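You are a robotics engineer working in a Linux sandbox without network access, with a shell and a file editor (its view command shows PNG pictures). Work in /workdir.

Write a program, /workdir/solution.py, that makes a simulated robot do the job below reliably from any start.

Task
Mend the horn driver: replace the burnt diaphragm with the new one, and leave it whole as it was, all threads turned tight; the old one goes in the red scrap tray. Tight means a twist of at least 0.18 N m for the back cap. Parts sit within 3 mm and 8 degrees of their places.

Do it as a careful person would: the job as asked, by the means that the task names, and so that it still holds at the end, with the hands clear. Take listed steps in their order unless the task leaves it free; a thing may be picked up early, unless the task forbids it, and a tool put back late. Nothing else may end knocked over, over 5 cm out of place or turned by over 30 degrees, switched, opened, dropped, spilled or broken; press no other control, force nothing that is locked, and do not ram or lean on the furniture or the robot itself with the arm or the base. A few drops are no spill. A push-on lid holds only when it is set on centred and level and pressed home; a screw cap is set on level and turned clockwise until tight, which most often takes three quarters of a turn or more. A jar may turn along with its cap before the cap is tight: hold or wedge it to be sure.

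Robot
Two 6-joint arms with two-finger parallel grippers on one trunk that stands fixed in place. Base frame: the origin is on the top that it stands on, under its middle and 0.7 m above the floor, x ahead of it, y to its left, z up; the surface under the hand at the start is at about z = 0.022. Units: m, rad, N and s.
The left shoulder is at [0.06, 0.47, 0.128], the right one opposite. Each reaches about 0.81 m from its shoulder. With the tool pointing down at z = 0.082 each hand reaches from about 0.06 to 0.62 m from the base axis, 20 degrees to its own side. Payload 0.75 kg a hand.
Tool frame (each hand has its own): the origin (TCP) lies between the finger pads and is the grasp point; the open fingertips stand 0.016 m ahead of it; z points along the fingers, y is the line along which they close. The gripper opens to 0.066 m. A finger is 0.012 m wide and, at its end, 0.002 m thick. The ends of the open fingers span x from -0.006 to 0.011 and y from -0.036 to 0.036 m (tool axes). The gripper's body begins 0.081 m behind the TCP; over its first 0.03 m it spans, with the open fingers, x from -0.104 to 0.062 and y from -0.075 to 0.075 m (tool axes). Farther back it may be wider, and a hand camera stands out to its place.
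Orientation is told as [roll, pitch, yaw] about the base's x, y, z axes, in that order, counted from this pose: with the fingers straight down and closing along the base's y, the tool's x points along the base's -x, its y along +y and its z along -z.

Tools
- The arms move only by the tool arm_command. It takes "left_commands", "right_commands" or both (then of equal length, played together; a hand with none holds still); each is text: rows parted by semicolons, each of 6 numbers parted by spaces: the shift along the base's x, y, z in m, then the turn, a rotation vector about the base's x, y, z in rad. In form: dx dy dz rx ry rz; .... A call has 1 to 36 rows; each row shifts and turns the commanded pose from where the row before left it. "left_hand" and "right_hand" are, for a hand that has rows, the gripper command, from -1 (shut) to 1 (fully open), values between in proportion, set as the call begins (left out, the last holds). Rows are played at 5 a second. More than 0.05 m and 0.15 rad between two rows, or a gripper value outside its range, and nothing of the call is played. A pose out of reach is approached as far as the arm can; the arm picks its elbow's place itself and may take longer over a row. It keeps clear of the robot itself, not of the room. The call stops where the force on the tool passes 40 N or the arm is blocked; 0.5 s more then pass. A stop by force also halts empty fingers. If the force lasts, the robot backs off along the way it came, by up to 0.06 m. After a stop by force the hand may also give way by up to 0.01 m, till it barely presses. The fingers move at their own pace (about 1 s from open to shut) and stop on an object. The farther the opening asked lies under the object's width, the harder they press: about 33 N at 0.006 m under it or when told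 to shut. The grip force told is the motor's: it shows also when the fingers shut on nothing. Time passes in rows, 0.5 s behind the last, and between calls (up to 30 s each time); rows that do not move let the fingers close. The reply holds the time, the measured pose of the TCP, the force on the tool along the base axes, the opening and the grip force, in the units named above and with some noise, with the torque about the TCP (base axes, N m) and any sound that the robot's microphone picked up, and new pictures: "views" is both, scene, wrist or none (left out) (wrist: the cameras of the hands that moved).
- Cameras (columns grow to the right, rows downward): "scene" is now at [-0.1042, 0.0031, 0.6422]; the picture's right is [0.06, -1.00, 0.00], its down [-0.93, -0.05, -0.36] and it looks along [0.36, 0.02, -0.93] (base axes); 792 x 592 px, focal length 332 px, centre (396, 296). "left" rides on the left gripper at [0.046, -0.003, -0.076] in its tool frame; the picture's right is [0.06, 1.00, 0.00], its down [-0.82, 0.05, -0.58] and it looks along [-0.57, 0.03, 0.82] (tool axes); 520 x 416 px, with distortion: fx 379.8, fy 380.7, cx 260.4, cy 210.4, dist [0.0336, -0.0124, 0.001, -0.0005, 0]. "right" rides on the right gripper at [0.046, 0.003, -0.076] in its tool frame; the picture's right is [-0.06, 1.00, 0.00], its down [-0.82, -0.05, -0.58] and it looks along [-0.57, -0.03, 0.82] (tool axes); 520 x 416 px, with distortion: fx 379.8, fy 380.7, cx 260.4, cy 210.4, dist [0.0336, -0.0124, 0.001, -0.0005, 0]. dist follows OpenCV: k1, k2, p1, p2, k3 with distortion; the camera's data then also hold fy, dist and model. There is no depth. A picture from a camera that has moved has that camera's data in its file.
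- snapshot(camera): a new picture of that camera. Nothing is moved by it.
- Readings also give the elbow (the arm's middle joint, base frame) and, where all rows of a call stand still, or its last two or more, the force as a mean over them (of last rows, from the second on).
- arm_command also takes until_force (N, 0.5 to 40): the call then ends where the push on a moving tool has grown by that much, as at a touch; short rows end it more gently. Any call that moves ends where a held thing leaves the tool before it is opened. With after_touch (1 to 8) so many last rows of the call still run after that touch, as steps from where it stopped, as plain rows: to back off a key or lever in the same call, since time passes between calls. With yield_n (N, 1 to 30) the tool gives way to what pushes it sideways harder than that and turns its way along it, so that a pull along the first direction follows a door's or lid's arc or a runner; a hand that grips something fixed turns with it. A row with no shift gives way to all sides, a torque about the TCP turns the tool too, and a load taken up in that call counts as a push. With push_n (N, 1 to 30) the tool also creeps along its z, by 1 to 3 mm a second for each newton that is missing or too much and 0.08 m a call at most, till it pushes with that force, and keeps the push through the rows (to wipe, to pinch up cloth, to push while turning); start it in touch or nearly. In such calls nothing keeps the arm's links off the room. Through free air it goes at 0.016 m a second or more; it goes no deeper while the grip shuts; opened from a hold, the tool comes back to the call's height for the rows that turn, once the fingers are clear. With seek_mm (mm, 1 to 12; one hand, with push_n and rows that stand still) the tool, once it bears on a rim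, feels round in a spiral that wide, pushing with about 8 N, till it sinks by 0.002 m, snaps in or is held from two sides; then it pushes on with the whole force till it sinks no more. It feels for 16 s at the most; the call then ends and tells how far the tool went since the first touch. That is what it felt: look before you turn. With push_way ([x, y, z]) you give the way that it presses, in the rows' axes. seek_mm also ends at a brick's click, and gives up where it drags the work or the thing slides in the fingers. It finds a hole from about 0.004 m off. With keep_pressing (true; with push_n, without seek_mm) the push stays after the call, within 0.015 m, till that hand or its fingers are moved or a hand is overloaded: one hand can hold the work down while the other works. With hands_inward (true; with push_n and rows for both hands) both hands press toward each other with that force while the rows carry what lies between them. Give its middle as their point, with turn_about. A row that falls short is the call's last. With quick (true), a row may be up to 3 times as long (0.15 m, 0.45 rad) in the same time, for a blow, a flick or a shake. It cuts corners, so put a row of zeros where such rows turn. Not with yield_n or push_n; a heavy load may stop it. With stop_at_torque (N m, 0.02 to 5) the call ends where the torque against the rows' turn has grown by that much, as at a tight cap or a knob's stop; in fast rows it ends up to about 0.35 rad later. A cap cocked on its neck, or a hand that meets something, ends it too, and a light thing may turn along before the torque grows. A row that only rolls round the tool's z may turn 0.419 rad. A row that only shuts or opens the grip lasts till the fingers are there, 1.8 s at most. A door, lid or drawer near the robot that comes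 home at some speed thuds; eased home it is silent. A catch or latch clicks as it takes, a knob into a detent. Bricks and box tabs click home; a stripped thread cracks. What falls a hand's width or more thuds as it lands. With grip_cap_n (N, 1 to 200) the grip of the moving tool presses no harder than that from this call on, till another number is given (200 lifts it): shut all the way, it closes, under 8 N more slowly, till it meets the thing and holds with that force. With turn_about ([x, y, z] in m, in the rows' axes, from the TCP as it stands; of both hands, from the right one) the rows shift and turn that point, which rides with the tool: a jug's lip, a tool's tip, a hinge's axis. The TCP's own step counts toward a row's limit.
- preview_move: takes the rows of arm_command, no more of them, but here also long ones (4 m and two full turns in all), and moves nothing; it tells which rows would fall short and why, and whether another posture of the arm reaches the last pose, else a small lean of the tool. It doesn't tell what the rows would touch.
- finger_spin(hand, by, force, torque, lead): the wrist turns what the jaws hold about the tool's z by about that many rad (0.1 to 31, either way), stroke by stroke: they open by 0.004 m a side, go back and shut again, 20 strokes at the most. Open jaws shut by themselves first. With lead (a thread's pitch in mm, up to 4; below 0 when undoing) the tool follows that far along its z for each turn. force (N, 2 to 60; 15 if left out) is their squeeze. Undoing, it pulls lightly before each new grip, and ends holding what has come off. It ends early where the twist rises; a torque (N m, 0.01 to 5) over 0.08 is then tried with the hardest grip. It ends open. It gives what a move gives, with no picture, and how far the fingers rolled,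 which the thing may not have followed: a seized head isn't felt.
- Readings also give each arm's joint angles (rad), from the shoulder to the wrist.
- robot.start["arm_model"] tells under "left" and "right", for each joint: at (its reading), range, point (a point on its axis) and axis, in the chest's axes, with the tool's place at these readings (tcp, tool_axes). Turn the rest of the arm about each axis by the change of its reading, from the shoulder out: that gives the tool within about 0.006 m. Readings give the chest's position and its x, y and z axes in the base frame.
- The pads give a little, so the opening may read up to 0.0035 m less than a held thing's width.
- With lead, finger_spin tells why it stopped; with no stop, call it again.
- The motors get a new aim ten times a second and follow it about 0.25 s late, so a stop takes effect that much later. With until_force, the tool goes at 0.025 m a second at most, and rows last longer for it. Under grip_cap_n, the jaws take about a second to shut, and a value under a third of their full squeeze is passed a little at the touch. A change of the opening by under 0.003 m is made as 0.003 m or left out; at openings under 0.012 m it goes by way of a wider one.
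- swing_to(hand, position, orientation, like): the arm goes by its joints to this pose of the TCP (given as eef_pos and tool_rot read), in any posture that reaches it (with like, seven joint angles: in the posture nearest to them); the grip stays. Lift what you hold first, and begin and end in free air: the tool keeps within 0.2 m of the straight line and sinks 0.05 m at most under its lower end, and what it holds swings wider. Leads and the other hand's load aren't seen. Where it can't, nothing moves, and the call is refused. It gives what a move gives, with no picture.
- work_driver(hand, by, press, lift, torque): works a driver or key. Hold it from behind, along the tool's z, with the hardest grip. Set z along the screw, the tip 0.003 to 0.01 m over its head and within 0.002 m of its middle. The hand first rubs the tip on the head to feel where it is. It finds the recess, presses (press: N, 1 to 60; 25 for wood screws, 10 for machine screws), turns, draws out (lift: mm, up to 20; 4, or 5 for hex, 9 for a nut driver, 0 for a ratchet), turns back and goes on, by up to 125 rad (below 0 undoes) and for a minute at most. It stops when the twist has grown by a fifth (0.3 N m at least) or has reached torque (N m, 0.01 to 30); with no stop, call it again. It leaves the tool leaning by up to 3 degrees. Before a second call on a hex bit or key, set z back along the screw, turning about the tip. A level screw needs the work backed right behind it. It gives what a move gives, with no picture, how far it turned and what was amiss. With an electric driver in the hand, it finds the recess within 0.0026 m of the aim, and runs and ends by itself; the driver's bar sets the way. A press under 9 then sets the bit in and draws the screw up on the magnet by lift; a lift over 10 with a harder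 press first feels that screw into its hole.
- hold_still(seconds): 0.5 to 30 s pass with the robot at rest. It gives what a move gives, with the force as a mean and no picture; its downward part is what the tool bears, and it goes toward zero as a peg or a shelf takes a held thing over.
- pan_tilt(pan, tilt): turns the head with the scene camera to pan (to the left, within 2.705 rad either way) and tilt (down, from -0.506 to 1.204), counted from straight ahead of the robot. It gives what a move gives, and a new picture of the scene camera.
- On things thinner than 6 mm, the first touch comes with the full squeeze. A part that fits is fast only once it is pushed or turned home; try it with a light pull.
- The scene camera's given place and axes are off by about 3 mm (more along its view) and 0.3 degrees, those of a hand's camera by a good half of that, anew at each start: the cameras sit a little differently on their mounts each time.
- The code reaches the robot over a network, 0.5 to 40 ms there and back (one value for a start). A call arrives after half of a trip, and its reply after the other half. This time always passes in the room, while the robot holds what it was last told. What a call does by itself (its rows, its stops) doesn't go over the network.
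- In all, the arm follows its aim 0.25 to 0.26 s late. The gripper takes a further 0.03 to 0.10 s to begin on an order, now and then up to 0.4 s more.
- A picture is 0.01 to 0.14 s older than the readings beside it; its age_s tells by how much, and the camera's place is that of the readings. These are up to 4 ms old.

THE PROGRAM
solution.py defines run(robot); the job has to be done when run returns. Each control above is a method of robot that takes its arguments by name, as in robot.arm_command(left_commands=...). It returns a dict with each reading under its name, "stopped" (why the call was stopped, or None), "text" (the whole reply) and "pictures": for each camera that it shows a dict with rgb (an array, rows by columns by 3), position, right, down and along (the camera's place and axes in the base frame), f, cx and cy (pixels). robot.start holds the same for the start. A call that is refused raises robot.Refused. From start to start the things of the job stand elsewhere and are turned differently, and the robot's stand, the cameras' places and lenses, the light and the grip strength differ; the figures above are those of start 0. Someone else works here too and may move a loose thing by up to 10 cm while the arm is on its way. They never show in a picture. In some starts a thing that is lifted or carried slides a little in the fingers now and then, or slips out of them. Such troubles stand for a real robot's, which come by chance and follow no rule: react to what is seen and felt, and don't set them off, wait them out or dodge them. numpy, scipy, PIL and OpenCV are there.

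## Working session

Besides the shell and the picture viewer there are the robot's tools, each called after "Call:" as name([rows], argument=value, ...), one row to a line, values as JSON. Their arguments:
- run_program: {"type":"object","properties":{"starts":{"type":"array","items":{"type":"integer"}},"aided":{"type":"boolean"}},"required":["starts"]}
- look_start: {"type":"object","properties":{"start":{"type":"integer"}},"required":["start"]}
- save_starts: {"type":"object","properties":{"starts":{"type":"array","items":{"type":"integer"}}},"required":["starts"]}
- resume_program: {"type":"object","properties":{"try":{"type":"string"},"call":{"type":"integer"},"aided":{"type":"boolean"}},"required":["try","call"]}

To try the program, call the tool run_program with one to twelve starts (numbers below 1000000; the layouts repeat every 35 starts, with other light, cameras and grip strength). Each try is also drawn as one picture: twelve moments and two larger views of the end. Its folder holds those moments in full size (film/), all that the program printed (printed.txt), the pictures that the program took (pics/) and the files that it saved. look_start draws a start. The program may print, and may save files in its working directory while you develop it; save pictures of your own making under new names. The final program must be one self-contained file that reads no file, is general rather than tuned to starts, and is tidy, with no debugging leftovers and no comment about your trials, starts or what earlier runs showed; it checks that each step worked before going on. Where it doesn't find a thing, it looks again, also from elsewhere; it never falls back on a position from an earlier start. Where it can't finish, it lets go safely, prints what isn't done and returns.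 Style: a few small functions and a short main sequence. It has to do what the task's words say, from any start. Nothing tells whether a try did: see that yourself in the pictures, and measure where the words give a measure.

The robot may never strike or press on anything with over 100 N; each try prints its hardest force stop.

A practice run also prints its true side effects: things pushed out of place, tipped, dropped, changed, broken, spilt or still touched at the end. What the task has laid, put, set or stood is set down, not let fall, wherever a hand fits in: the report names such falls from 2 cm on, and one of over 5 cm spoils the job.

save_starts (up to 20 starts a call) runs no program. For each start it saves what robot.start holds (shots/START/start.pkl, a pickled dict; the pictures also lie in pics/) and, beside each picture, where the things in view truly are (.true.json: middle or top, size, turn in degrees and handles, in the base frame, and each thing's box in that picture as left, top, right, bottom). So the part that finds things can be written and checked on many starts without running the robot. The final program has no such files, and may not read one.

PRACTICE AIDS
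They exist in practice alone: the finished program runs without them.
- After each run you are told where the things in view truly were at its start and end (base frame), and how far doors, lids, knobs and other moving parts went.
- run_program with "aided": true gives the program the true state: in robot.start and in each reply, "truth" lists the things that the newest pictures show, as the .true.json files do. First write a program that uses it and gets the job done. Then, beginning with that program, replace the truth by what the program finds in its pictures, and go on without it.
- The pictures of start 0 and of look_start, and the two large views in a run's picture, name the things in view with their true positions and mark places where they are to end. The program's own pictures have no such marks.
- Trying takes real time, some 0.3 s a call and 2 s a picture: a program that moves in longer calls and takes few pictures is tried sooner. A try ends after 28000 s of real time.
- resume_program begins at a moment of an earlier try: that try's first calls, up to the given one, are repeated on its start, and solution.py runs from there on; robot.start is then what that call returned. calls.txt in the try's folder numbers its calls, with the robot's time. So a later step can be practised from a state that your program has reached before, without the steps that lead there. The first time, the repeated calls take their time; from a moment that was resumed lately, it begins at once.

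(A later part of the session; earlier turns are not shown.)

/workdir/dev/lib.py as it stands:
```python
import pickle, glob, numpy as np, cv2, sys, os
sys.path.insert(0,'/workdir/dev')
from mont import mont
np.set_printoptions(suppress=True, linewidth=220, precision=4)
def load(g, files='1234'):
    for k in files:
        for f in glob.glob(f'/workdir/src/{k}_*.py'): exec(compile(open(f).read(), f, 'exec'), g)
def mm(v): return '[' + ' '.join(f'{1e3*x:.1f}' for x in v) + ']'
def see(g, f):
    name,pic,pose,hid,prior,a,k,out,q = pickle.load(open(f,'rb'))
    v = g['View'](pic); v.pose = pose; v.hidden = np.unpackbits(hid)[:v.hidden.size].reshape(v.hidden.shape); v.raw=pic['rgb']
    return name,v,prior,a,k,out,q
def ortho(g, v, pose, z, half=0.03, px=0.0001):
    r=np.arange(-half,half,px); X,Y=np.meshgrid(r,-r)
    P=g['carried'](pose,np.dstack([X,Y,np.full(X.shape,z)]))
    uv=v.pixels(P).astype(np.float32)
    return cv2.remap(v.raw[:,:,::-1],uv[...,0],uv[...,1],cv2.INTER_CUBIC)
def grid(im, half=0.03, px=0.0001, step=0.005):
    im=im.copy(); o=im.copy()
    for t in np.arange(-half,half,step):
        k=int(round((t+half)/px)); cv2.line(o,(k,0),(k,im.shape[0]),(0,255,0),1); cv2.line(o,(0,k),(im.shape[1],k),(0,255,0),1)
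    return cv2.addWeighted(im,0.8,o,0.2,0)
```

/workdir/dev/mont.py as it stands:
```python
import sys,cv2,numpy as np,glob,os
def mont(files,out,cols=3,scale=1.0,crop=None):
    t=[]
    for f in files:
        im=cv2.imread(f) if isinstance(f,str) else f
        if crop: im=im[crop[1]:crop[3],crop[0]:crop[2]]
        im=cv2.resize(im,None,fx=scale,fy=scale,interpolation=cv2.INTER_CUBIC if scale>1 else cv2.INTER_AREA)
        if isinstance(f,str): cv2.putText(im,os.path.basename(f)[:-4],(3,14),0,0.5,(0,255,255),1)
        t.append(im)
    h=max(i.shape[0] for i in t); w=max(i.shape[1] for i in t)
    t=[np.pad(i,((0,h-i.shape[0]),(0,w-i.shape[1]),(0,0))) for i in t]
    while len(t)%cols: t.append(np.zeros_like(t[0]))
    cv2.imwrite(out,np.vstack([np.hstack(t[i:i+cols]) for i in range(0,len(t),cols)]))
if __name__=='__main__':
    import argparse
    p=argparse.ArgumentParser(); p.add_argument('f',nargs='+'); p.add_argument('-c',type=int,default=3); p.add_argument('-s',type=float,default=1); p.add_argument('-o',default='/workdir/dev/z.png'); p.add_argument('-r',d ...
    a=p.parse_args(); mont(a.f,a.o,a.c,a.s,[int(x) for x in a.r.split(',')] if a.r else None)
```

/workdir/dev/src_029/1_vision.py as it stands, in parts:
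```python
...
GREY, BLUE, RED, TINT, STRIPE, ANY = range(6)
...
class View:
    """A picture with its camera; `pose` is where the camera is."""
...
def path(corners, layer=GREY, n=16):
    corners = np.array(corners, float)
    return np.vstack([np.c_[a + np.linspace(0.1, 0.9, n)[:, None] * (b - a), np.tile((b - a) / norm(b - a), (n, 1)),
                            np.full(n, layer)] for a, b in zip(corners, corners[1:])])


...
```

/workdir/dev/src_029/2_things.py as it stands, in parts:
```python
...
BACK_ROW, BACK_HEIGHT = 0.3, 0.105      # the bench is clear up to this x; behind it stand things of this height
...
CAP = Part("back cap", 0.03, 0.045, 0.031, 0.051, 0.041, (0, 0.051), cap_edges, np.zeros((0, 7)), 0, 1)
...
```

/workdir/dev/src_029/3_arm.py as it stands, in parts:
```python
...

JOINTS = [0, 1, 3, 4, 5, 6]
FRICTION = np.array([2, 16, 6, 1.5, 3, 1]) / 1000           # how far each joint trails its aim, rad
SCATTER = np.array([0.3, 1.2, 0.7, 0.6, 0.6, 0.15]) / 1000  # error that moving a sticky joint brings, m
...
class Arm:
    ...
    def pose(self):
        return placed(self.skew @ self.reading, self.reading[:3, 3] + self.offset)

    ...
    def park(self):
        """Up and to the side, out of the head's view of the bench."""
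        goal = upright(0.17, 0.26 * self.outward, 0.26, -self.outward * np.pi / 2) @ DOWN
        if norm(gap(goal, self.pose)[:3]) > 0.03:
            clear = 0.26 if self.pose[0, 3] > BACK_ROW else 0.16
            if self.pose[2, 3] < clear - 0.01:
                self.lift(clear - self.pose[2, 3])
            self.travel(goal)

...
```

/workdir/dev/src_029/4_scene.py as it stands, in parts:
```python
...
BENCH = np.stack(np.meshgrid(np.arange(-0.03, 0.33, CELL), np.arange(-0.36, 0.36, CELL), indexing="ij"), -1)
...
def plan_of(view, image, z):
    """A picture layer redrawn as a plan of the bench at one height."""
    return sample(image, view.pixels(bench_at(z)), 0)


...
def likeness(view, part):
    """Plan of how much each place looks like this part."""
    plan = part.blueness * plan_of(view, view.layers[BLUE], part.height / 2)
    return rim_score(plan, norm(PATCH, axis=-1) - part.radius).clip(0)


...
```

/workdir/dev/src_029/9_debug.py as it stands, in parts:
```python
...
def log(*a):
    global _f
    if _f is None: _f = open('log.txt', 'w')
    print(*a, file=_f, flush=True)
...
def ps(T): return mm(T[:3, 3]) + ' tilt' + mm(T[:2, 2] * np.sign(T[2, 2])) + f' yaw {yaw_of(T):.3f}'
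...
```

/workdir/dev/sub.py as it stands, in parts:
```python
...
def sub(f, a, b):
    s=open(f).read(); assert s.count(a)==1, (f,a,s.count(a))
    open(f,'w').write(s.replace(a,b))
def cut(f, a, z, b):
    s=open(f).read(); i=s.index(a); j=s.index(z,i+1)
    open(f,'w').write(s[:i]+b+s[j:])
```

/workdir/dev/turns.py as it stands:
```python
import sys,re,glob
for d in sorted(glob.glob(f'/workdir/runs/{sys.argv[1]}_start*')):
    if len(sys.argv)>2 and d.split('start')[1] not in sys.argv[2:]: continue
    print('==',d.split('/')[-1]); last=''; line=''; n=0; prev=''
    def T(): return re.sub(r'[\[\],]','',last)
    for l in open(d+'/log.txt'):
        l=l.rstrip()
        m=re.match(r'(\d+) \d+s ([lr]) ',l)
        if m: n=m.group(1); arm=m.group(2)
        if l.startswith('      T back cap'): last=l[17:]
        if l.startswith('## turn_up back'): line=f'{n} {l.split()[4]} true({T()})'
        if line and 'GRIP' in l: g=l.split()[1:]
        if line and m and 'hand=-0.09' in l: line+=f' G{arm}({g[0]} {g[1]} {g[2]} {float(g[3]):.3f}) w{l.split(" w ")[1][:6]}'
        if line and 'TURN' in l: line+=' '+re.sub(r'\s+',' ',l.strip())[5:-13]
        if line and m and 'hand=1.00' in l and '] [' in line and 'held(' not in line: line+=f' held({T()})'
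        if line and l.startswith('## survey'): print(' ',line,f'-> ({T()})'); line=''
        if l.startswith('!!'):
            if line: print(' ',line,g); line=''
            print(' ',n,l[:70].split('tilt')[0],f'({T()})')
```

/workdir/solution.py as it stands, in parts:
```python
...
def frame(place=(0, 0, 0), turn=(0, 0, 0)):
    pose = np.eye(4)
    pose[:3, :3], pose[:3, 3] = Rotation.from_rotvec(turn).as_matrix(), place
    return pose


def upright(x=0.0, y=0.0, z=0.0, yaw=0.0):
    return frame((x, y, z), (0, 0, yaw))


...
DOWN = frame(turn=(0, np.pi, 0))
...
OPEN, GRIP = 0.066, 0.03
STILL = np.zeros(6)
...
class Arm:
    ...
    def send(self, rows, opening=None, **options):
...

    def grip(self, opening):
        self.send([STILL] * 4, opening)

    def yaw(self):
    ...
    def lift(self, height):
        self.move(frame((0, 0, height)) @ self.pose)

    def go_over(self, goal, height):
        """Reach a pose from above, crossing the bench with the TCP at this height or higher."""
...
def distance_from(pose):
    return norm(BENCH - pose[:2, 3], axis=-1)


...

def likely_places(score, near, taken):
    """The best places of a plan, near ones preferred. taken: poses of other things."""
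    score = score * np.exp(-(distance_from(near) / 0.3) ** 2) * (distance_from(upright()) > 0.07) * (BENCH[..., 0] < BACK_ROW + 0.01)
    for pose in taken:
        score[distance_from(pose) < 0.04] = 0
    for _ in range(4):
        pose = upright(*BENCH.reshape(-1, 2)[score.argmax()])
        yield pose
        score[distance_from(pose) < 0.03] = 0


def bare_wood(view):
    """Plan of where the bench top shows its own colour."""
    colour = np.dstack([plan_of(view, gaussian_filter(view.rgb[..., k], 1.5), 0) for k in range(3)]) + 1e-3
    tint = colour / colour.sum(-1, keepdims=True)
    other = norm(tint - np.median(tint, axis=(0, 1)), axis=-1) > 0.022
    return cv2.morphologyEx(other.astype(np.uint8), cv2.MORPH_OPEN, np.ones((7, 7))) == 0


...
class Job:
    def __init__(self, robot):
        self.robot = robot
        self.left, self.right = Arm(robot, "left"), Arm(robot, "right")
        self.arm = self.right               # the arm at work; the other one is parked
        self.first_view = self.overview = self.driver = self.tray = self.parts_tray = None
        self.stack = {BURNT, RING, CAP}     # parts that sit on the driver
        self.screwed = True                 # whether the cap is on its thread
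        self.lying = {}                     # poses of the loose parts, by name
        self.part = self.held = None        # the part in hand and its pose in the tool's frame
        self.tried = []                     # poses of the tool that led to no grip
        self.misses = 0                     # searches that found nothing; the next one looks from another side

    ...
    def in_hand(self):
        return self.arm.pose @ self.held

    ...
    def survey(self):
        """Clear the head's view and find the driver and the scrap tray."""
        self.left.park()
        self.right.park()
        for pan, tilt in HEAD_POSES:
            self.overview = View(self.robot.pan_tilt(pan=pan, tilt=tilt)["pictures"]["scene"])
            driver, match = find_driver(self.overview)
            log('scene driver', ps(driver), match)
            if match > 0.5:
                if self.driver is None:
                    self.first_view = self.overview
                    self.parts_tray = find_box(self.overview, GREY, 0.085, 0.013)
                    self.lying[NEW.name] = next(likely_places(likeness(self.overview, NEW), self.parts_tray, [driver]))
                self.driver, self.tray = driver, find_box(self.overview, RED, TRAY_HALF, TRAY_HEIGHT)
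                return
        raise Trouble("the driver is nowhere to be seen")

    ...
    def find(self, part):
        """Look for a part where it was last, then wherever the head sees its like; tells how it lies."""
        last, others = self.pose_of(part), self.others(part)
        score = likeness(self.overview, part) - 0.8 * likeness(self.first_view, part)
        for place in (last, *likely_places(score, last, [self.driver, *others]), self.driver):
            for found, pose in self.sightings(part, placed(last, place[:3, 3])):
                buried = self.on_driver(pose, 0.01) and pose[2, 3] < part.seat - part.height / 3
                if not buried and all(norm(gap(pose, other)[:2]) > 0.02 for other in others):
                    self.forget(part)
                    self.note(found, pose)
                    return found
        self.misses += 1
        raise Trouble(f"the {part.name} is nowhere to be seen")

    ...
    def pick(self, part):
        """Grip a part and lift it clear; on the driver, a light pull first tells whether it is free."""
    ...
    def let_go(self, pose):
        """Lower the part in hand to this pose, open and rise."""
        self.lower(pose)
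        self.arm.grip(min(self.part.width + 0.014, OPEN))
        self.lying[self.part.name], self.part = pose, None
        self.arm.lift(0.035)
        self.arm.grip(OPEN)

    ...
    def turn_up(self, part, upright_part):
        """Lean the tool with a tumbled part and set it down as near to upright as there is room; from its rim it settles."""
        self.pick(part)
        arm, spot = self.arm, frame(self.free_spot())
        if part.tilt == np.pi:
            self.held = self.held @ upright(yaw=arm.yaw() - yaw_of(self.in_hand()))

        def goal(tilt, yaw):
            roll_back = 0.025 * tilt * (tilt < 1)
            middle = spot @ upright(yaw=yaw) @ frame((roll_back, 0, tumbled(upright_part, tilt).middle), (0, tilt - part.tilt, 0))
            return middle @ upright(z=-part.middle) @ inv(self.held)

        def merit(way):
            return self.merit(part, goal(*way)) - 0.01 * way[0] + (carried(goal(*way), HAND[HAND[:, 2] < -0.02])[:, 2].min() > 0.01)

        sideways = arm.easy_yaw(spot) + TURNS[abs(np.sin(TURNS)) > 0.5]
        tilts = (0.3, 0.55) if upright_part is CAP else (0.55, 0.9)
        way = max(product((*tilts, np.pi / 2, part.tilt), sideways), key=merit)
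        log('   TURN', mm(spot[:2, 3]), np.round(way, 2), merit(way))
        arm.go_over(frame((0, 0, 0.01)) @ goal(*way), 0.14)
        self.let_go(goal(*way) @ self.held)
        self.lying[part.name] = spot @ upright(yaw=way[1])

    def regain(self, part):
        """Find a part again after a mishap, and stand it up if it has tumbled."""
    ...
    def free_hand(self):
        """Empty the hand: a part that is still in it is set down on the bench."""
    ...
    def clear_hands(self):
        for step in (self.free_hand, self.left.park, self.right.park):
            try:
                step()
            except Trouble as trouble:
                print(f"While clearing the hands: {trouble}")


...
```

```bash
cd /workdir; cat dev/sub.py; python - <<'EOF'
import sys; sys.path.insert(0,'dev')
from sub import *
sub(A,'''        """Up and to the side, out of the head's view of the bench."""
''','''        """Up and to the side, out of the head's view of the bench; a stretched arm rises as it draws in."""
''')
sub(A,'''            clear = 0.26 if self.pose[0, 3] > BACK_ROW else 0.16
''','''            clear = 0.26 if self.pose[0, 3] > BACK_ROW and self.angles[ELBOW] > 0.9 else 0.16
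''')
sub(A,'''JOINTS = [0, 1, 3, 4, 5, 6]
''','''JOINTS, ELBOW = [0, 1, 3, 4, 5, 6], 3
''')
EOF
cat dev/test_tumble.py; cat dev/w1.py dev/w2.py; head -c 300 dev/keys.py
```

```text
V,T,A,S,J,D=[f'/workdir/src/{n}' for n in ('1_vision.py','2_things.py','3_arm.py','4_scene.py','5_job.py','9_debug.py')]
def sub(f, a, b):
    s=open(f).read(); assert s.count(a)==1, (f,a,s.count(a))
    open(f,'w').write(s.replace(a,b))
def cut(f, a, z, b):
    s=open(f).read(); i=s.index(a); j=s.index(z,i+1)
    open(f,'w').write(s[:i]+b+s[j:])

# ================================================================ practice only: stage mishaps
def _which(robot):
    k = np.r_[robot.start['left_eef_pos'], robot.start['right_eef_pos']]
    return min(_KEYS, key=lambda s: norm(k - _KEYS[s]))
def _tip(job, part, flip=False):
    bg = job.best_grip
    if flip: job.best_grip = lambda p, pose: (np.pi, 0.0)
    try: job.pick(part)
    finally: job.best_grip = bg
    arm = job.arm
    goal = upright(0.24, job.driver[1, 3] - 0.11, 0.04, 0.0) @ frame(turn=(0, -1.05, 0)) @ DOWN
    arm.go_over(goal, 0.14)
    arm.grip(OPEN); job.lying[CAP.name], job.part = upright(*goal[:2, 3]), None
    arm.lift(0.06)
def _run(robot):
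    s = _which(robot); log('START', s)
    job = Job(robot)
    try:
        job.survey()
        _tip(job, CAP)
        job.survey()
        if s % 2 == 1:
            found = job.find(CAP); log('FOUND', found.tilt)
            if 0 < found.tilt < 3: _tip(job, found, True)
            job.survey()
    except Trouble as t:
        log('!! staging', t); job.free_hand(); job.survey()
    for _ in range(2):
        try:
            job.regain(CAP); log('UPRIGHT'); break
        except Trouble as t:
            log('!! TROUBLE', t); job.free_hand(); job.survey()
    job.clear_hands()
from lib import *
load(globals(),'12345')
def log(*a): pass
class R:
    def __init__(s,n): s.start=pickle.load(open(f'/workdir/shots/{n}/start.pkl','rb'))
def job_of(n):
    f=sorted(glob.glob(f'/workdir/runs/*_start{n}/scene*.pkl'), key=lambda f:(-int(f.split('/')[3][:3]), f))[0]
    job=Job(R(n)); v=View(pickle.load(open(f,'rb'))); job.first_view=job.overview=v
    job.driver=find_driver(v)[0]; job.parts_tray=find_box(v,GREY,0.085,0.013); job.tray=find_box(v,RED,TRAY_HALF,TRAY_HEIGHT)
    job.lying[NEW.name]=next(likely_places(likeness(v,NEW),job.parts_tray,[job.driver]))
    return job
if __name__=='__main__':
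    ims=[]
    for n in (6,8,19,30,32,34,1,2):
        job=job_of(n); v=job.first_view
        col=np.dstack([plan_of(v,v.rgb[...,k],0) for k in (2,1,0)]).clip(0,2)/2
        im=(255*col**.7).astype(np.uint8); b=bare_wood(v); im[~b]=im[~b]*0.6+np.array([100,0,100])
        ims.append(cv2.resize(np.ascontiguousarray(im[::-1,::-1]),None,fx=2,fy=2))
    cv2.imwrite('/workdir/dev/z.png',np.vstack([np.hstack(ims[i:i+2]) for i in range(0,8,2)]))
from w1 import *
import time
def spots(self,n=14):
    bare = distance_transform_edt(np.pad(bare_wood(self.first_view), 1))[1:-1, 1:-1] * CELL
    room = np.min([bare, self.room(bench_at(0), self.part), self.room(bench_at(0.08), self.part) - 0.03], axis=0)
    room[norm(BENCH - self.arm.shoulder, axis=-1) > REACH - 0.015] = -1
    wish = frame(self.driver[:3, 3] + (0.1, 0.03 if self.part is CAP else 0.08 * self.arm.outward, 0))
    score=np.minimum(room, 0.04) - 0.1 * distance_from(wish); out=[]
    for k in range(n):
        i=score.argmax(); s=bench_at(0).reshape(-1,3)[i]
        if k and room.ravel()[i]<0.034: break
        out.append(s); score[distance_from(frame(s))<0.035]=-1
    return out
def best(self,part,up,n):
    arm=self.arm
    def goal(spot,tilt,yaw):
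        roll_back = 0.025 * tilt * (tilt < 1)
        middle = frame(spot) @ upright(yaw=yaw) @ frame((roll_back, 0, mids[tilt]), (0, tilt - part.tilt, 0))
        return middle @ upright(z=-part.middle) @ inv(self.held)
    tilts = (0.3, 0.55) if up is CAP else (0.55, 0.9)
    mids={t:tumbled(up,t).middle for t in (*tilts,np.pi/2,part.tilt)}
    def merit(way):
        g=goal(*way)
        return self.merit(part,g)-0.01*way[1]+(carried(g, HAND[HAND[:, 2] < -0.02])[:, 2].min() > 0.01)
    ways=[(s,t,y) for s in spots(self,n) for t in (*tilts,np.pi/2,part.tilt) for y in arm.easy_yaw(frame(s))+TURNS[abs(np.sin(TURNS))>0.5]]
    w=max(ways,key=merit); return f'{w[1]:.2f}@{w[0][0]:.2f},{w[0][1]:+.2f} r{1e3*(merit(w)+0.01*w[1]-2):.0f}'
for n in (6,8,30,2):
  job=job_of(n); dy=job.driver[1,3]
  for side in 'right','left':
    job.arm=getattr(job,side)
    for name,part,up,pitch,others in (('capside',tumbled(CAP,np.pi/2),CAP,0,0),('capside+ring',tumbled(CAP,np.pi/2),CAP,0,1),('cap2.17',tumbled(CAP,2.17),CAP,0,0),('cap2.7',tumbled(CAP,2.7),CAP,0,0),('capflip',tumbled(CAP,np.pi),CAP,.6,0),('newflip',FLIPPED,NEW,.3,2),('newside',tumbled(NEW,np.pi/2),NEW,0,2)):
        job.part=part; job.lying={}
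        if others: job.lying[RING.name]=upright(0.23,dy-0.08,0)
        if others==2: job.lying[CAP.name]=upright(0.232,dy+0.055,0)
        res=[]
        for k in (1,):
          r=[]
          for turn in ((0,np.pi) if part.tilt<3 else (0,)):
            pose=upright(0.2,0,0)
            job.held=inv(grip_pose(part,pose,turn,0.6*np.cos(turn)))@pose
            r.append(best(job,part,up,k))
          res.append(' '.join(r))
        print(n,side,name,' | '.join(res))
_KEYS={0: [0.349, 0.045, 0.225, 0.322, -0.319, 0.266], 1: [0.287, 0.034, 0.264, 0.29, -0.302, 0.339], 2: [0.396, 0.47, 0.204, 0.315, -0.275, 0.338], 3: [0.288, 0.015, 0.225, 0.291, -0.301, 0.315], 4: [0.288, 0.023, 0.259, 0.312, -0.341, 0.253], 5: [0.395, 0.47, 0.204, 0.289, -0.302, 0.315], 6: [0.28
```

```bash
cd /workdir; python dev/turns.py 029 5 | cut -c1-260 | head -12; grep -n "nowhere" runs/029_start5/log.txt | head -3; n=$(grep -n "nowhere" runs/029_start5/log.txt | head -1 | cut -d: -f1); awk -v n=$n 'NR<n && NR>n-900' runs/029_start5/log.txt | grep -E "## (sight|find)|T back" | tail -12; awk -v n=$n 'NR<n && NR>n-900' runs/029_start5/log.txt | grep " see back" | awk '{k=$1; q=0; for(i=1;i<=NF;i++) if($i=="q") q=$(i+1); if(q>m[k]){m[k]=q; l[k]=$0}} END{for(k in m) print l[k]}' | sort -n | tail -7 | cut -c1-150; cat dev/w3.py
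```

```text
== 029_start5
  70 !! STAGED DROP back cap [178.6 -32.6 89.3]  (0.179 -0.032 0.112 23.0 0)
  72 !! TROUBLE staged: the held thing left the tool (0.267 0.096 0.03 -166.0 90)
  117 !! TROUBLE the back cap is nowhere to be seen (0.267 0.096 0.03 -166.0 90)
  157 !! TROUBLE the back cap is nowhere to be seen (0.267 0.096 0.03 -166.0 90)
  198 !! TROUBLE the back cap is nowhere to be seen (0.267 0.096 0.03 -166.0 90)
  238 !! TROUBLE the back cap is nowhere to be seen (0.267 0.096 0.03 -166.0 90)
  279 !! TROUBLE the back cap is nowhere to be seen (0.267 0.096 0.03 -166.0 90)
  319 !! TROUBLE the back cap is nowhere to be seen (0.267 0.096 0.03 -166.0 90)
  358 !! TROUBLE the back cap is nowhere to be seen (0.267 0.096 0.03 -166.0 90)
489:!! TROUBLE the back cap is nowhere to be seen
850:!! TROUBLE the back cap is nowhere to be seen
1212:!! TROUBLE the back cap is nowhere to be seen
      T back cap [0.142, -0.053, 0.081] 18.0 1
      T back cap [0.142, -0.051, 0.109] 18.0 1
      T back cap [0.179, -0.032, 0.112] 23.0 0
      T back cap [0.27, 0.097, 0.03] -166.0 90
      T back cap [0.267, 0.096, 0.03] -166.0 90
## find back cap
## sightings back cap [178.7 -31.1 89.9]
## sightings back cap [116.0 -86.0 0.0]
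## sightings back cap [166.0 -8.0 0.0]
## sightings back cap [134.0 -12.0 0.0]
## sightings back cap [160.0 -108.0 0.0]
## sightings back cap [143.1 -53.4 0.0]
   69 see back cap q 0.88 [141.5 -51.9 86.0] tilt[3.8 10.2] yaw -0.002 moved [-0.6 -0.4 -0.3]
   89 see back cap q 0.23 [162.1 -77.1 68.7] tilt[12.9 44.5] yaw -0.032 moved [19.0 -23.7 7.7]
   93 see back cap q 0.21 [161.8 -77.4 69.0] tilt[13.4 57.6] yaw -0.032 moved [18.7 -24.0 8.0]
   99 see back cap1.5707963267948966 q 0.35 [137.8 -24.4 1.6] tilt[1.5 3.9] yaw -1.961 moved [-28.2 -16.4 -0.4]
   105 see back cap q 0.24 [167.4 -82.9 26.7] tilt[416.8 -456.1] yaw -0.154 moved [24.2 -29.5 -24.3]
   111 see back cap1.5707963267948966 q 0.40 [162.1 -91.4 -4.1] tilt[5.6 -0.2] yaw -0.042 moved [2.1 16.6 -6.1]
   118 see back cap q 0.27 [170.3 -86.4 42.6] tilt[471.4 -424.7] yaw -0.138 moved [27.2 -33.0 -18.4]
from lib import *
load(globals(),'12')
ims=[]
for f in sys.argv[1:]:
    name,v,prior,a,k,out,q=see(globals(),f)
    place=upright(*out[:2,3],0.002)
    res=[]
    for tilt in (np.pi,2.7,2.17,np.pi/2):
        lying=tumbled(CAP,tilt); fs=[]
        for yaw in np.arange(-2,10)*np.pi/6 if tilt<np.pi else (0,):
            pose=fit_part(v,lying,place@upright(yaw=yaw),0.035,0.01)[0]; fs.append(fit_part(v,lying,pose,0.002,0.01))
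        p,q=max(fs,key=lambda f:f[1]); res.append((q,lying,p)); print(f[-30:],round(tilt,2),round(q,2),mm(p[:3,3]),round(yaw_of(p),2))
    q,lying,p=max(res,key=lambda r:r[0]); im=np.ascontiguousarray((255*(v.raw[:,:,::-1]/255)**.6).astype(np.uint8))
    for u in np.round(edge_pixels(v,lying.edges(eye_in(v,p)),p)[0]).astype(int): cv2.circle(im,tuple(map(int,u)),1,(0,255,0),-1)
    ims.append(im)
while len(ims)%3: ims.append(0*im)
cv2.imwrite('/workdir/dev/z.png',np.vstack([np.hstack(ims[i:i+3]) for i in range(0,len(ims),3)]))
```

```bash
cd /workdir; ls runs/029_start5/scene*; cat > dev/x1.py <<'EOF'
from lib import *
load(globals(),'124')
fs=sorted(glob.glob(sys.argv[1]+'/scene*.pkl'))
a,b=View(pickle.load(open(fs[0],'rb'))),View(pickle.load(open(fs[int(sys.argv[2])],'rb')))
def pl(v): return (255*(np.dstack([plan_of(v,v.rgb[...,k],0.022) for k in (2,1,0)]).clip(0,2)/2)**.6).astype(np.uint8)
s=likeness(b,CAP)-0.8*likeness(a,CAP); print(s.max(), BENCH.reshape(-1,2)[s.argmax()])
g=np.dstack([(s.clip(0)/s.max()*255).astype(np.uint8)]*3)
bl=np.dstack([(128+plan_of(b,b.layers[BLUE],0.022)*150).clip(0,255).astype(np.uint8)]*3)
im=[cv2.resize(np.ascontiguousarray(i[::-1,::-1]),None,fx=1.7,fy=1.7) for i in (pl(a),pl(b),bl,g)]
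cv2.imwrite('/workdir/dev/z.png',np.vstack([np.hstack(im[:2]),np.hstack(im[2:])]))
EOF
cd dev; python x1.py /workdir/runs/029_start5 1
```

```text
runs/029_start5/scene006.pkl
runs/029_start5/scene077.pkl
runs/029_start5/scene122.pkl
runs/029_start5/scene162.pkl
runs/029_start5/scene203.pkl
runs/029_start5/scene243.pkl
runs/029_start5/scene284.pkl
runs/029_start5/scene324.pkl
0.4334766847320435 [ 0.116 -0.086]
```

View /workdir/dev/z.png

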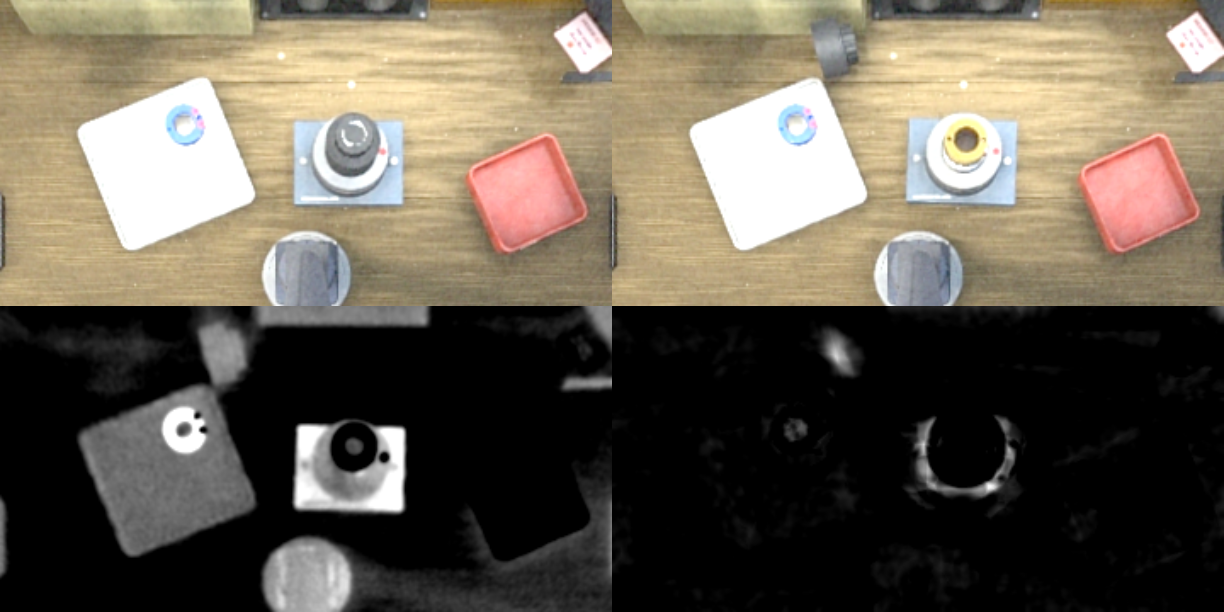

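```bash
cd /workdir; python - <<'EOF'
import sys; sys.path.insert(0,'dev')
from sub import *
cut(S,'def likely_places','def bare_wood','''def likely_places(score, near, driver, others=(), count=1):
    """The best places of a plan, near ones preferred, away from the driver and from other parts."""
    score = score * np.exp(-(distance_from(near) / 0.3) ** 2) * (BENCH[..., 0] < BACK_ROW + 0.01)
    for pose, radius in (upright(), 0.07), (driver, 0.06), *product(others, [0.04]):
        score[distance_from(pose) < radius] = 0
    for _ in range(count):
        pose = upright(*BENCH.reshape(-1, 2)[score.argmax()])
        yield pose
        score[distance_from(pose) < 0.03] = 0


''')
sub(J,"self.parts_tray, [driver]))","self.parts_tray, driver))")
sub(J,"likely_places(score, last, [self.driver, *others])","likely_places(score, last, self.driver, others, 3 + 2 * self.misses)")
sub(J,"the next one looks from another side","the next one is wider, from another side")
sub(A,'''    def grip(self, opening):
        self.send([STILL] * 4, opening)
''','''    def grip(self, opening, force=200):
        self.send([STILL] * 4, opening, grip_cap_n=force)
''')
sub(J,'''        self.let_go(goal(*way) @ self.held)
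''','''        arm.grip(GRIP, force=4)
        self.let_go(frame((0, 0, -0.003)) @ goal(*way) @ self.held)
''')
sub(J,"tilts = (0.3, 0.55) if upright_part is CAP else (0.55, 0.9)","tilts = (0.3, 0.5, 0.7) if upright_part is CAP else (0.55, 0.9)")
sub('/workdir/dev/w1.py',"job.parts_tray,[job.driver]","job.parts_tray,job.driver")
EOF
cat > dev/test_loop.py <<'EOF'

# ================================================================ practice only: stage mishaps
def _tip(job, part, rng):
    job.pick(part)
    arm = job.arm
    side = 1 if arm is job.right else -1
    goal = upright(0.235, job.driver[1, 3] - 0.02 * side, 0.075, side * np.pi / 2) @ frame(turn=(0, -rng.uniform(0.95, 1.1), 0)) @ DOWN
    arm.go_over(goal, 0.14)
    log('!! STAGED DROP', ps(job.in_hand()))
    arm.grip(OPEN); job.lying[CAP.name], job.part = upright(*goal[:2, 3]), None
    arm.lift(0.06)
def _run(robot):
    rng = np.random.default_rng(int(1e4 * sum(map(abs, robot.start['right_eef_pos']))) + SEED)
    job = Job(robot)
    job.survey()
    for k in range(ROUNDS):
        try: _tip(job, CAP, rng)
        except Trouble as t: log('!! staging', t); job.free_hand()
        for n in range(4):
            try:
                job.regain(CAP); log('!! UPRIGHT'); print('upright', n); break
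            except Trouble as t:
                log('!! TROUBLE', t); job.free_hand()
        else:
            print('gave up'); break
    job.clear_hands()
EOF
cat > dev/loop.sh <<'EOF'
cd /workdir; (cat src/[1-5]_*.py src/9_debug.py; echo "SEED=$1; ROUNDS=$2"; cat dev/test_loop.py) > solution.py; python -c "import solution"
EOF
sh dev/loop.sh 1 3
```

```text
(no output)
```

Call:
run_program(starts=[116,118,119,120,122,123], aided=true)

```text
start 116: the program ran to its end; ended at 1092 s after 674 calls; force stops 0; side effects: none; picture: runs/032_start116/film.png
truly, at the start (base frame, m): new diaphragm middle [0.137, 0.134, 0.01], turned -118.0 degrees; back cap middle [0.14, -0.05, 0.067], turned -90.0 degrees; scrap top [0.083, -0.227, 0.004], turned -76.0 degrees; radio volume knob middle [0.341, 0.11, 0.106], turned to 0.0 degrees (shut 0.0, open 270.0); radio tuning knob middle [0.341, 0.133, 0.106], turned to 0.0 degrees (shut 0.0, open 270.0); amplifier board middle [0.356, -0.003, 0.066], turned -90.0 degrees; radio tone knob middle [0.341, 0.156, 0.106], turned to 0.0 degrees (shut 0.0, open 270.0); blue amplifier lead middle [0.401, 0.009, 0.054]; three-inch woofer middle [0.399, -0.056, 0.067], turned -78.0 degrees; small transformer middle [0.468, -0.007, 0.063], turned -132.0 degrees; terminal tag middle [0.364, -0.082, 0.051], turned -40.0 degrees; square speaker box middle [0.405, -0.047, 0.026], turned -90.0 degrees; short cream wire middle [0.409, -0.099, 0.051], turned -90.0 degrees; red crocodile clip middle [0.482, -0.046, 0.053], turned 118.0 degrees; portable radio middle [0.365, 0.196, 0.057], turned -90.0 degrees; small dusty driver middle [0.551, 0.061, 0.075], turned -130.0 degrees
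truly, at the end (base frame, m): new diaphragm middle [0.137, 0.134, 0.01], turned -118.0 degrees; clamp ring middle [0.14, -0.05, 0.069], turned -90.0 degrees; back cap middle [0.241, -0.203, 0.023], turned 117.0 degrees; burnt diaphragm middle [0.14, -0.05, 0.059], turned -90.0 degrees; scrap top [0.083, -0.227, 0.004], turned -76.0 degrees; radio tone knob middle [0.341, 0.156, 0.106], turned to 0.0 degrees (shut 0.0, open 270.0); radio tuning knob middle [0.341, 0.133, 0.106], turned to 0.0 degrees (shut 0.0, open 270.0); red scrap tray middle [0.083, -0.227, 0.013], turned -76.0 degrees; white parts tray middle [0.124, 0.184, 0.007], turned -118.0 degrees; radio volume knob middle [0.341, 0.11, 0.106], turned to 0.0 degrees (shut 0.0, open 270.0); black rubber strip middle [0.248, -0.349, 0.002], turned -89.0 degrees; pink repair ticket middle [0.29, -0.338, 0.001], its own corners [[0.301, -0.302, 0.0], [0.252, -0.337, 0.0], [0.279, -0.374, 0.0], [0.327, -0.339, 0.0]], 100% lying open; portable radio middle [0.365, 0.196, 0.057], turned -90.0 degrees; subwoofer cabinet middle [0.407, -0.373, 0.109], turned -54.0 degrees; horn driver magnet middle [0.14, -0.05, 0.036], turned -90.0 degrees; blue cable hank middle [0.433, 0.256, 0.062], turned -90.0 degrees
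truly, parts that move: radio volume knob turns from 0 (shut) to 270 (open) degrees: 0 at the start, 0 to 0 on the way, 0 at the end; radio tuning knob turns from 0 (shut) to 270 (open) degrees: 0 at the start, 0 to 0 on the way, 0 at the end; radio tone knob turns from 0 (shut) to 270 (open) degrees: 0 at the start, 0 to 0 on the way, 0 at the end; right bench drawer slides from 0 (shut) to 280 (open) mm: 0 at the start, 0 to 0 on the way, 0 at the end; radio mode slider slides from 0 (shut) to 12 (open) mm: 0 at the start, 0 to 0 on the way, 0 at the end
upright 1
upright 0
upright 0

start 118: the program ran to its end; ended at 770 s after 467 calls; force stops 0; side effects: none; picture: runs/032_start118/film.png
truly, at the start (base frame, m): new diaphragm middle [0.123, 0.144, 0.01], turned -94.0 degrees; back cap middle [0.14, -0.05, 0.067], turned -90.0 degrees; scrap top [0.066, -0.225, 0.004], turned -105.0 degrees; radio volume knob middle [0.341, 0.11, 0.106], turned to 0.0 degrees (shut 0.0, open 270.0); subwoofer cabinet middle [0.407, -0.373, 0.109], turned -54.0 degrees; radio tuning knob middle [0.341, 0.133, 0.106], turned to 0.0 degrees (shut 0.0, open 270.0); radio tone knob middle [0.341, 0.156, 0.106], turned to 0.0 degrees (shut 0.0, open 270.0); amplifier board middle [0.356, -0.003, 0.066], turned -90.0 degrees; blue amplifier lead middle [0.401, 0.009, 0.054]; radio mode slider middle [0.34, 0.195, 0.104], slid to 0.0 (shut 0.0, open 0.012); three-inch woofer middle [0.399, -0.056, 0.067], turned -78.0 degrees; small transformer middle [0.468, -0.007, 0.063], turned -132.0 degrees; red speaker wire middle [0.409, -0.246, 0.024]; black speaker wire middle [0.409, -0.242, 0.024]; terminal tag middle [0.364, -0.082, 0.051], turned -40.0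 degrees; square speaker box middle [0.405, -0.047, 0.026], turned -90.0 degrees
truly, at the end (base frame, m): new diaphragm middle [0.123, 0.144, 0.01], turned -94.0 degrees; clamp ring middle [0.14, -0.05, 0.069], turned -90.0 degrees; back cap middle [0.23, -0.129, 0.023], turned -126.0 degrees; burnt diaphragm middle [0.14, -0.05, 0.059], turned -90.0 degrees; scrap top [0.066, -0.225, 0.004], turned -105.0 degrees; radio tone knob middle [0.341, 0.156, 0.106], turned to 0.0 degrees (shut 0.0, open 270.0); radio tuning knob middle [0.341, 0.133, 0.106], turned to 0.0 degrees (shut 0.0, open 270.0); red scrap tray middle [0.066, -0.225, 0.013], turned -105.0 degrees; radio volume knob middle [0.341, 0.11, 0.106], turned to 0.0 degrees (shut 0.0, open 270.0); black rubber strip middle [0.248, -0.349, 0.002], turned -89.0 degrees; white parts tray middle [0.091, 0.184, 0.007], turned -94.0 degrees; pink repair ticket middle [0.29, -0.338, 0.001], its own corners [[0.301, -0.302, 0.0], [0.252, -0.337, 0.0], [0.279, -0.374, 0.0], [0.327, -0.339, 0.0]], 100% lying open; portable radio middle [0.365, 0.196, 0.057], turned -90.0 degrees; subwoofer cabinet middle [0.407, -0.373, 0.109], turned -54.0 degrees; horn driver magnet middle [0.14, -0.05, 0.036], turned -90.0 degrees; blue cable hank middle [0.433, 0.256, 0.062], turned -90.0 degrees
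truly, parts that move: radio volume knob turns from 0 (shut) to 270 (open) degrees: 0 at the start, 0 to 0 on the way, 0 at the end; radio tuning knob turns from 0 (shut) to 270 (open) degrees: 0 at the start, 0 to 0 on the way, 0 at the end; radio tone knob turns from 0 (shut) to 270 (open) degrees: 0 at the start, 0 to 0 on the way, 0 at the end; radio mode slider slides from 0 (shut) to 12 (open) mm: 0 at the start, 0 to 0 on the way, 0 at the end; right bench drawer slides from 0 (shut) to 280 (open) mm: 0 at the start, 0 to 0 on the way, 0 at the end
upright 0
upright 0
upright 0

start 119: the program ran to its end; ended at 1061 s after 648 calls; force stops 0; side effects: none; picture: runs/032_start119/film.png
truly, at the start (base frame, m): new diaphragm middle [0.103, 0.152, 0.01], turned -105.0 degrees; back cap middle [0.14, 0.0, 0.067], turned -90.0 degrees; scrap top [0.064, -0.138, 0.004], turned -89.0 degrees; radio volume knob middle [0.341, 0.16, 0.106], turned to 0.0 degrees (shut 0.0, open 270.0); radio tuning knob middle [0.341, 0.183, 0.106], turned to 0.0 degrees (shut 0.0, open 270.0); radio tone knob middle [0.341, 0.206, 0.106], turned to 0.0 degrees (shut 0.0, open 270.0); radio mode slider middle [0.34, 0.245, 0.104], slid to 0.0 (shut 0.0, open 0.012); amplifier board middle [0.356, 0.047, 0.066], turned -90.0 degrees; portable radio middle [0.365, 0.246, 0.057], turned -90.0 degrees; blue amplifier lead middle [0.401, 0.059, 0.054]; terminal tag middle [0.364, -0.032, 0.051], turned -40.0 degrees; blue cable hank middle [0.433, 0.306, 0.062], turned -90.0 degrees; short cream wire middle [0.409, -0.049, 0.051], turned -90.0 degrees; three-inch woofer middle [0.399, -0.006, 0.067], turned -78.0 degrees; small transformer middle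 [0.468, 0.043, 0.063], turned -132.0 degrees; black speaker wire middle [0.409, -0.192, 0.024]
truly, at the end (base frame, m): new diaphragm middle [0.103, 0.152, 0.01], turned -105.0 degrees; clamp ring middle [0.14, 0.0, 0.069], turned -90.0 degrees; back cap middle [0.226, -0.097, 0.023], turned -59.0 degrees; burnt diaphragm middle [0.14, 0.0, 0.059], turned -90.0 degrees; scrap top [0.064, -0.138, 0.004], turned -89.0 degrees; radio mode slider middle [0.34, 0.245, 0.104], slid to 0.0 (shut 0.0, open 0.012); radio tone knob middle [0.341, 0.206, 0.106], turned to 0.0 degrees (shut 0.0, open 270.0); radio tuning knob middle [0.341, 0.183, 0.106], turned to 0.0 degrees (shut 0.0, open 270.0); radio volume knob middle [0.341, 0.16, 0.106], turned to 0.0 degrees (shut 0.0, open 270.0); black rubber strip middle [0.248, -0.299, 0.002], turned -89.0 degrees; white parts tray middle [0.079, 0.198, 0.007], turned -105.0 degrees; pink repair ticket middle [0.29, -0.288, 0.001], its own corners [[0.301, -0.252, 0.0], [0.252, -0.287, 0.0], [0.279, -0.324, 0.0], [0.327, -0.289, 0.0]], 100% lying open; portable radio middle [0.365, 0.246, 0.057], turned -90.0 degrees; subwoofer cabinet middle [0.407, -0.323, 0.109], turned -54.0 degrees; red scrap tray middle [0.064, -0.138, 0.013], turned -89.0 degrees; blue cable hank middle [0.433, 0.306, 0.062], turned -90.0 degrees
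truly, parts that move: radio volume knob turns from 0 (shut) to 270 (open) degrees: 0 at the start, 0 to 0 on the way, 0 at the end; radio tuning knob turns from 0 (shut) to 270 (open) degrees: 0 at the start, 0 to 0 on the way, 0 at the end; radio tone knob turns from 0 (shut) to 270 (open) degrees: 0 at the start, 0 to 0 on the way, 0 at the end; radio mode slider slides from 0 (shut) to 12 (open) mm: 0 at the start, 0 to 0 on the way, 0 at the end; right bench drawer slides from 0 (shut) to 280 (open) mm: 0 at the start, 0 to 0 on the way, 0 at the end
upright 0
upright 0
upright 0

start 120: the program ran to its end; ended at 1025 s after 627 calls; force stops 0; side effects: none; picture: runs/032_start120/film.png
truly, at the start (base frame, m): new diaphragm middle [0.12, 0.14, 0.01], turned -107.0 degrees; back cap middle [0.14, -0.05, 0.067], turned -90.0 degrees; scrap top [0.127, -0.22, 0.004], turned -123.0 degrees; radio volume knob middle [0.341, 0.11, 0.106], turned to 0.0 degrees (shut 0.0, open 270.0); radio tuning knob middle [0.341, 0.133, 0.106], turned to 0.0 degrees (shut 0.0, open 270.0); radio tone knob middle [0.341, 0.156, 0.106], turned to 0.0 degrees (shut 0.0, open 270.0); amplifier board middle [0.356, -0.003, 0.066], turned -90.0 degrees; blue amplifier lead middle [0.401, 0.009, 0.054]; three-inch woofer middle [0.399, -0.056, 0.067], turned -78.0 degrees; small transformer middle [0.468, -0.007, 0.063], turned -132.0 degrees; subwoofer cabinet middle [0.407, -0.373, 0.109], turned -54.0 degrees; terminal tag middle [0.364, -0.082, 0.051], turned -40.0 degrees; square speaker box middle [0.405, -0.047, 0.026], turned -90.0 degrees; short cream wire middle [0.409, -0.099, 0.051], turned -90.0 degrees; red crocodile clip middle [0.482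, -0.046, 0.053], turned 118.0 degrees; portable radio middle [0.365, 0.196, 0.057], turned -90.0 degrees
truly, at the end (base frame, m): new diaphragm middle [0.12, 0.14, 0.01], turned -107.0 degrees; clamp ring middle [0.14, -0.05, 0.069], turned -90.0 degrees; back cap middle [0.236, -0.129, 0.023], turned 96.0 degrees; burnt diaphragm middle [0.14, -0.05, 0.059], turned -90.0 degrees; scrap top [0.127, -0.22, 0.004], turned -123.0 degrees; radio tone knob middle [0.341, 0.156, 0.106], turned to 0.0 degrees (shut 0.0, open 270.0); red scrap tray middle [0.127, -0.22, 0.013], turned -123.0 degrees; radio tuning knob middle [0.341, 0.133, 0.106], turned to 0.0 degrees (shut 0.0, open 270.0); radio volume knob middle [0.341, 0.11, 0.106], turned to 0.0 degrees (shut 0.0, open 270.0); black rubber strip middle [0.248, -0.349, 0.002], turned -89.0 degrees; white parts tray middle [0.098, 0.186, 0.007], turned -107.0 degrees; pink repair ticket middle [0.29, -0.338, 0.001], its own corners [[0.301, -0.302, 0.0], [0.252, -0.337, 0.0], [0.279, -0.374, 0.0], [0.327, -0.339, 0.0]], 100% lying open; portable radio middle [0.365, 0.196, 0.057], turned -90.0 degrees; subwoofer cabinet middle [0.407, -0.373, 0.109], turned -54.0 degrees; horn driver magnet middle [0.14, -0.05, 0.036], turned -90.0 degrees; blue cable hank middle [0.433, 0.256, 0.062], turned -90.0 degrees
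truly, parts that move: radio volume knob turns from 0 (shut) to 270 (open) degrees: 0 at the start, 0 to 0 on the way, 0 at the end; radio tuning knob turns from 0 (shut) to 270 (open) degrees: 0 at the start, 0 to 0 on the way, 0 at the end; radio tone knob turns from 0 (shut) to 270 (open) degrees: 0 at the start, 0 to 0 on the way, 0 at the end; right bench drawer slides from 0 (shut) to 280 (open) mm: 0 at the start, 0 to 0 on the way, 0 at the end
upright 0
upright 2
upright 0

start 122: the program ran to its end; ended at 1255 s after 741 calls; force stops 1, the hardest at 44 N; side effects: none; picture: runs/032_start122/film.png
truly, at the start (base frame, m): new diaphragm middle [0.11, 0.187, 0.01], turned -108.0 degrees; back cap middle [0.14, 0.0, 0.067], turned -90.0 degrees; scrap top [0.077, -0.145, 0.004], turned -100.0 degrees; radio tuning knob middle [0.341, 0.183, 0.106], turned to 0.0 degrees (shut 0.0, open 270.0); radio volume knob middle [0.341, 0.16, 0.106], turned to 0.0 degrees (shut 0.0, open 270.0); radio tone knob middle [0.341, 0.206, 0.106], turned to 0.0 degrees (shut 0.0, open 270.0); radio mode slider middle [0.34, 0.245, 0.104], slid to 0.0 (shut 0.0, open 0.012); terminal tag middle [0.364, -0.032, 0.051], turned -40.0 degrees; three-inch woofer middle [0.399, -0.006, 0.067], turned -78.0 degrees; short cream wire middle [0.409, -0.049, 0.051], turned -90.0 degrees; portable radio middle [0.365, 0.246, 0.057], turned -90.0 degrees; black speaker wire middle [0.409, -0.192, 0.024]; amplifier board middle [0.356, 0.047, 0.066], turned -90.0 degrees; red speaker wire middle [0.409, -0.196, 0.024]; square speaker box middle [0.405, 0.003, 0.026], turned -90.0 degrees; white crocodile clip middle [0.483, -0.021, 0.053], turned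 -82.0 degrees
truly, at the end (base frame, m): new diaphragm middle [0.11, 0.187, 0.01], turned -108.0 degrees; clamp ring middle [0.14, 0.0, 0.069], turned -90.0 degrees; back cap middle [0.301, -0.096, 0.03], turned -140.0 degrees; burnt diaphragm middle [0.14, 0.0, 0.059], turned -90.0 degrees; scrap top [0.077, -0.145, 0.004], turned -100.0 degrees; radio mode slider middle [0.34, 0.245, 0.104], slid to 0.0 (shut 0.0, open 0.012); radio tone knob middle [0.341, 0.206, 0.106], turned to 0.0 degrees (shut 0.0, open 270.0); radio tuning knob middle [0.341, 0.183, 0.106], turned to 0.0 degrees (shut 0.0, open 270.0); radio volume knob middle [0.341, 0.16, 0.106], turned to 0.0 degrees (shut 0.0, open 270.0); black rubber strip middle [0.248, -0.299, 0.002], turned -89.0 degrees; white parts tray middle [0.089, 0.234, 0.007], turned -108.0 degrees; pink repair ticket middle [0.29, -0.288, 0.001], its own corners [[0.301, -0.252, 0.0], [0.252, -0.287, 0.0], [0.279, -0.324, 0.0], [0.327, -0.289, 0.0]], 100% lying open; portable radio middle [0.365, 0.246, 0.057], turned -90.0 degrees; red scrap tray middle [0.077, -0.145, 0.013], turned -100.0 degrees; subwoofer cabinet middle [0.407, -0.323, 0.109], turned -54.0 degrees; blue cable hank middle [0.433, 0.306, 0.062], turned -90.0 degrees
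truly, parts that move: radio tuning knob turns from 0 (shut) to 270 (open) degrees: 0 at the start, 0 to 0 on the way, 0 at the end; radio volume knob turns from 0 (shut) to 270 (open) degrees: 0 at the start, 0 to 0 on the way, 0 at the end; radio tone knob turns from 0 (shut) to 270 (open) degrees: 0 at the start, 0 to 0 on the way, 0 at the end; radio mode slider slides from 0 (shut) to 12 (open) mm: 0 at the start, 0 to 0 on the way, 0 at the end; right bench drawer slides from 0 (shut) to 280 (open) mm: 0 at the start, 0 to 0 on the way, 0 at the end
upright 1
upright 2
gave up

start 123: the program crashed; ended at 4 s after 1 calls; force stops 0; side effects: none; picture: runs/032_start123/film.png
truly, at the start (base frame, m): new diaphragm middle [0.174, 0.149, 0.01], turned -97.0 degrees; back cap middle [0.14, -0.05, 0.067], turned -90.0 degrees; scrap top [0.111, -0.265, 0.004], turned -84.0 degrees; radio volume knob middle [0.341, 0.11, 0.106], turned to 0.0 degrees (shut 0.0, open 270.0); radio tuning knob middle [0.341, 0.133, 0.106], turned to 0.0 degrees (shut 0.0, open 270.0); amplifier board middle [0.356, -0.003, 0.066], turned -90.0 degrees; radio tone knob middle [0.341, 0.156, 0.106], turned to 0.0 degrees (shut 0.0, open 270.0); blue amplifier lead middle [0.401, 0.009, 0.054]; three-inch woofer middle [0.399, -0.056, 0.067], turned -78.0 degrees; small transformer middle [0.468, -0.007, 0.063], turned -132.0 degrees; terminal tag middle [0.364, -0.082, 0.051], turned -40.0 degrees; square speaker box middle [0.405, -0.047, 0.026], turned -90.0 degrees; red crocodile clip middle [0.482, -0.046, 0.053], turned 118.0 degrees; portable radio middle [0.365, 0.196, 0.057], turned -90.0 degrees; small dusty driver middle [0.551, 0.061, 0.075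], turned -130.0 degrees; round lamp plate middle [0.549, -0.023, 0.068], turned -90.0 degrees
truly, at the end (base frame, m): new diaphragm middle [0.174, 0.149, 0.01], turned -97.0 degrees; back cap middle [0.14, -0.05, 0.067], turned -90.0 degrees; scrap top [0.111, -0.265, 0.004], turned -84.0 degrees; radio volume knob middle [0.341, 0.11, 0.106], turned to 0.0 degrees (shut 0.0, open 270.0); radio tuning knob middle [0.341, 0.133, 0.106], turned to 0.0 degrees (shut 0.0, open 270.0); radio tone knob middle [0.341, 0.156, 0.106], turned to 0.0 degrees (shut 0.0, open 270.0); amplifier board middle [0.356, -0.003, 0.066], turned -90.0 degrees; subwoofer cabinet middle [0.407, -0.373, 0.109], turned -54.0 degrees; blue amplifier lead middle [0.401, 0.009, 0.054]; three-inch woofer middle [0.399, -0.056, 0.067], turned -78.0 degrees; terminal tag middle [0.364, -0.082, 0.051], turned -40.0 degrees; small transformer middle [0.468, -0.007, 0.063], turned -132.0 degrees; portable radio middle [0.365, 0.196, 0.057], turned -90.0 degrees; square speaker box middle [0.405, -0.047, 0.026], turned -90.0 degrees; pink repair ticket middle [0.29, -0.338, 0.001], its own corners [[0.301, -0.302, 0.0], [0.253, -0.337, 0.0], [0.279, -0.374, 0.0], [0.327, -0.339, 0.0]], 100% lying open; red crocodile clip middle [0.482, -0.046, 0.053], turned 118.0 degrees
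truly, parts that move: radio volume knob turns from 0 (shut) to 270 (open) degrees: 0 at the start, 0 to 0 on the way, 0 at the end; radio tuning knob turns from 0 (shut) to 270 (open) degrees: 0 at the start, 0 to 0 on the way, 0 at the end; radio tone knob turns from 0 (shut) to 270 (open) degrees: 0 at the start, 0 to 0 on the way, 0 at the end
Traceback (most recent call last):
  File "solution.py", line 1234, in run
    try: _run(_Robot(robot))
         ~~~~^^^^^^^^^^^^^^^
  File "solution.py", line 1251, in _run
    job.survey()
    ~~~~~~~~~~^^
  File "solution.py", line 1228, in _su
    try: _survey(self)
         ~~~~~~~^^^^^^
  File "solution.py", line 1216, in g
    return f(self, *a, **k)
  File "solution.py", line 775, in survey
    self.left.park()
    ~~~~~~~~~~~~~~^^
  File "solution.py", line 567, in park
    self.travel(goal)
    ~~~~~~~~~~~^^^^^^
  File "solution.py", line 485, in travel
    self.send(split(twist, 0.025))
    ~~~~~~~~~^^^^^^^^^^^^^^^^^^^^^
  File "solution.py", line 459, in send
    raise Trouble(reply["stopped"])
<run_path>.Trouble: stopped in row 13 (left hand): the arm was blocked; the commanded pose is now the measured one
```

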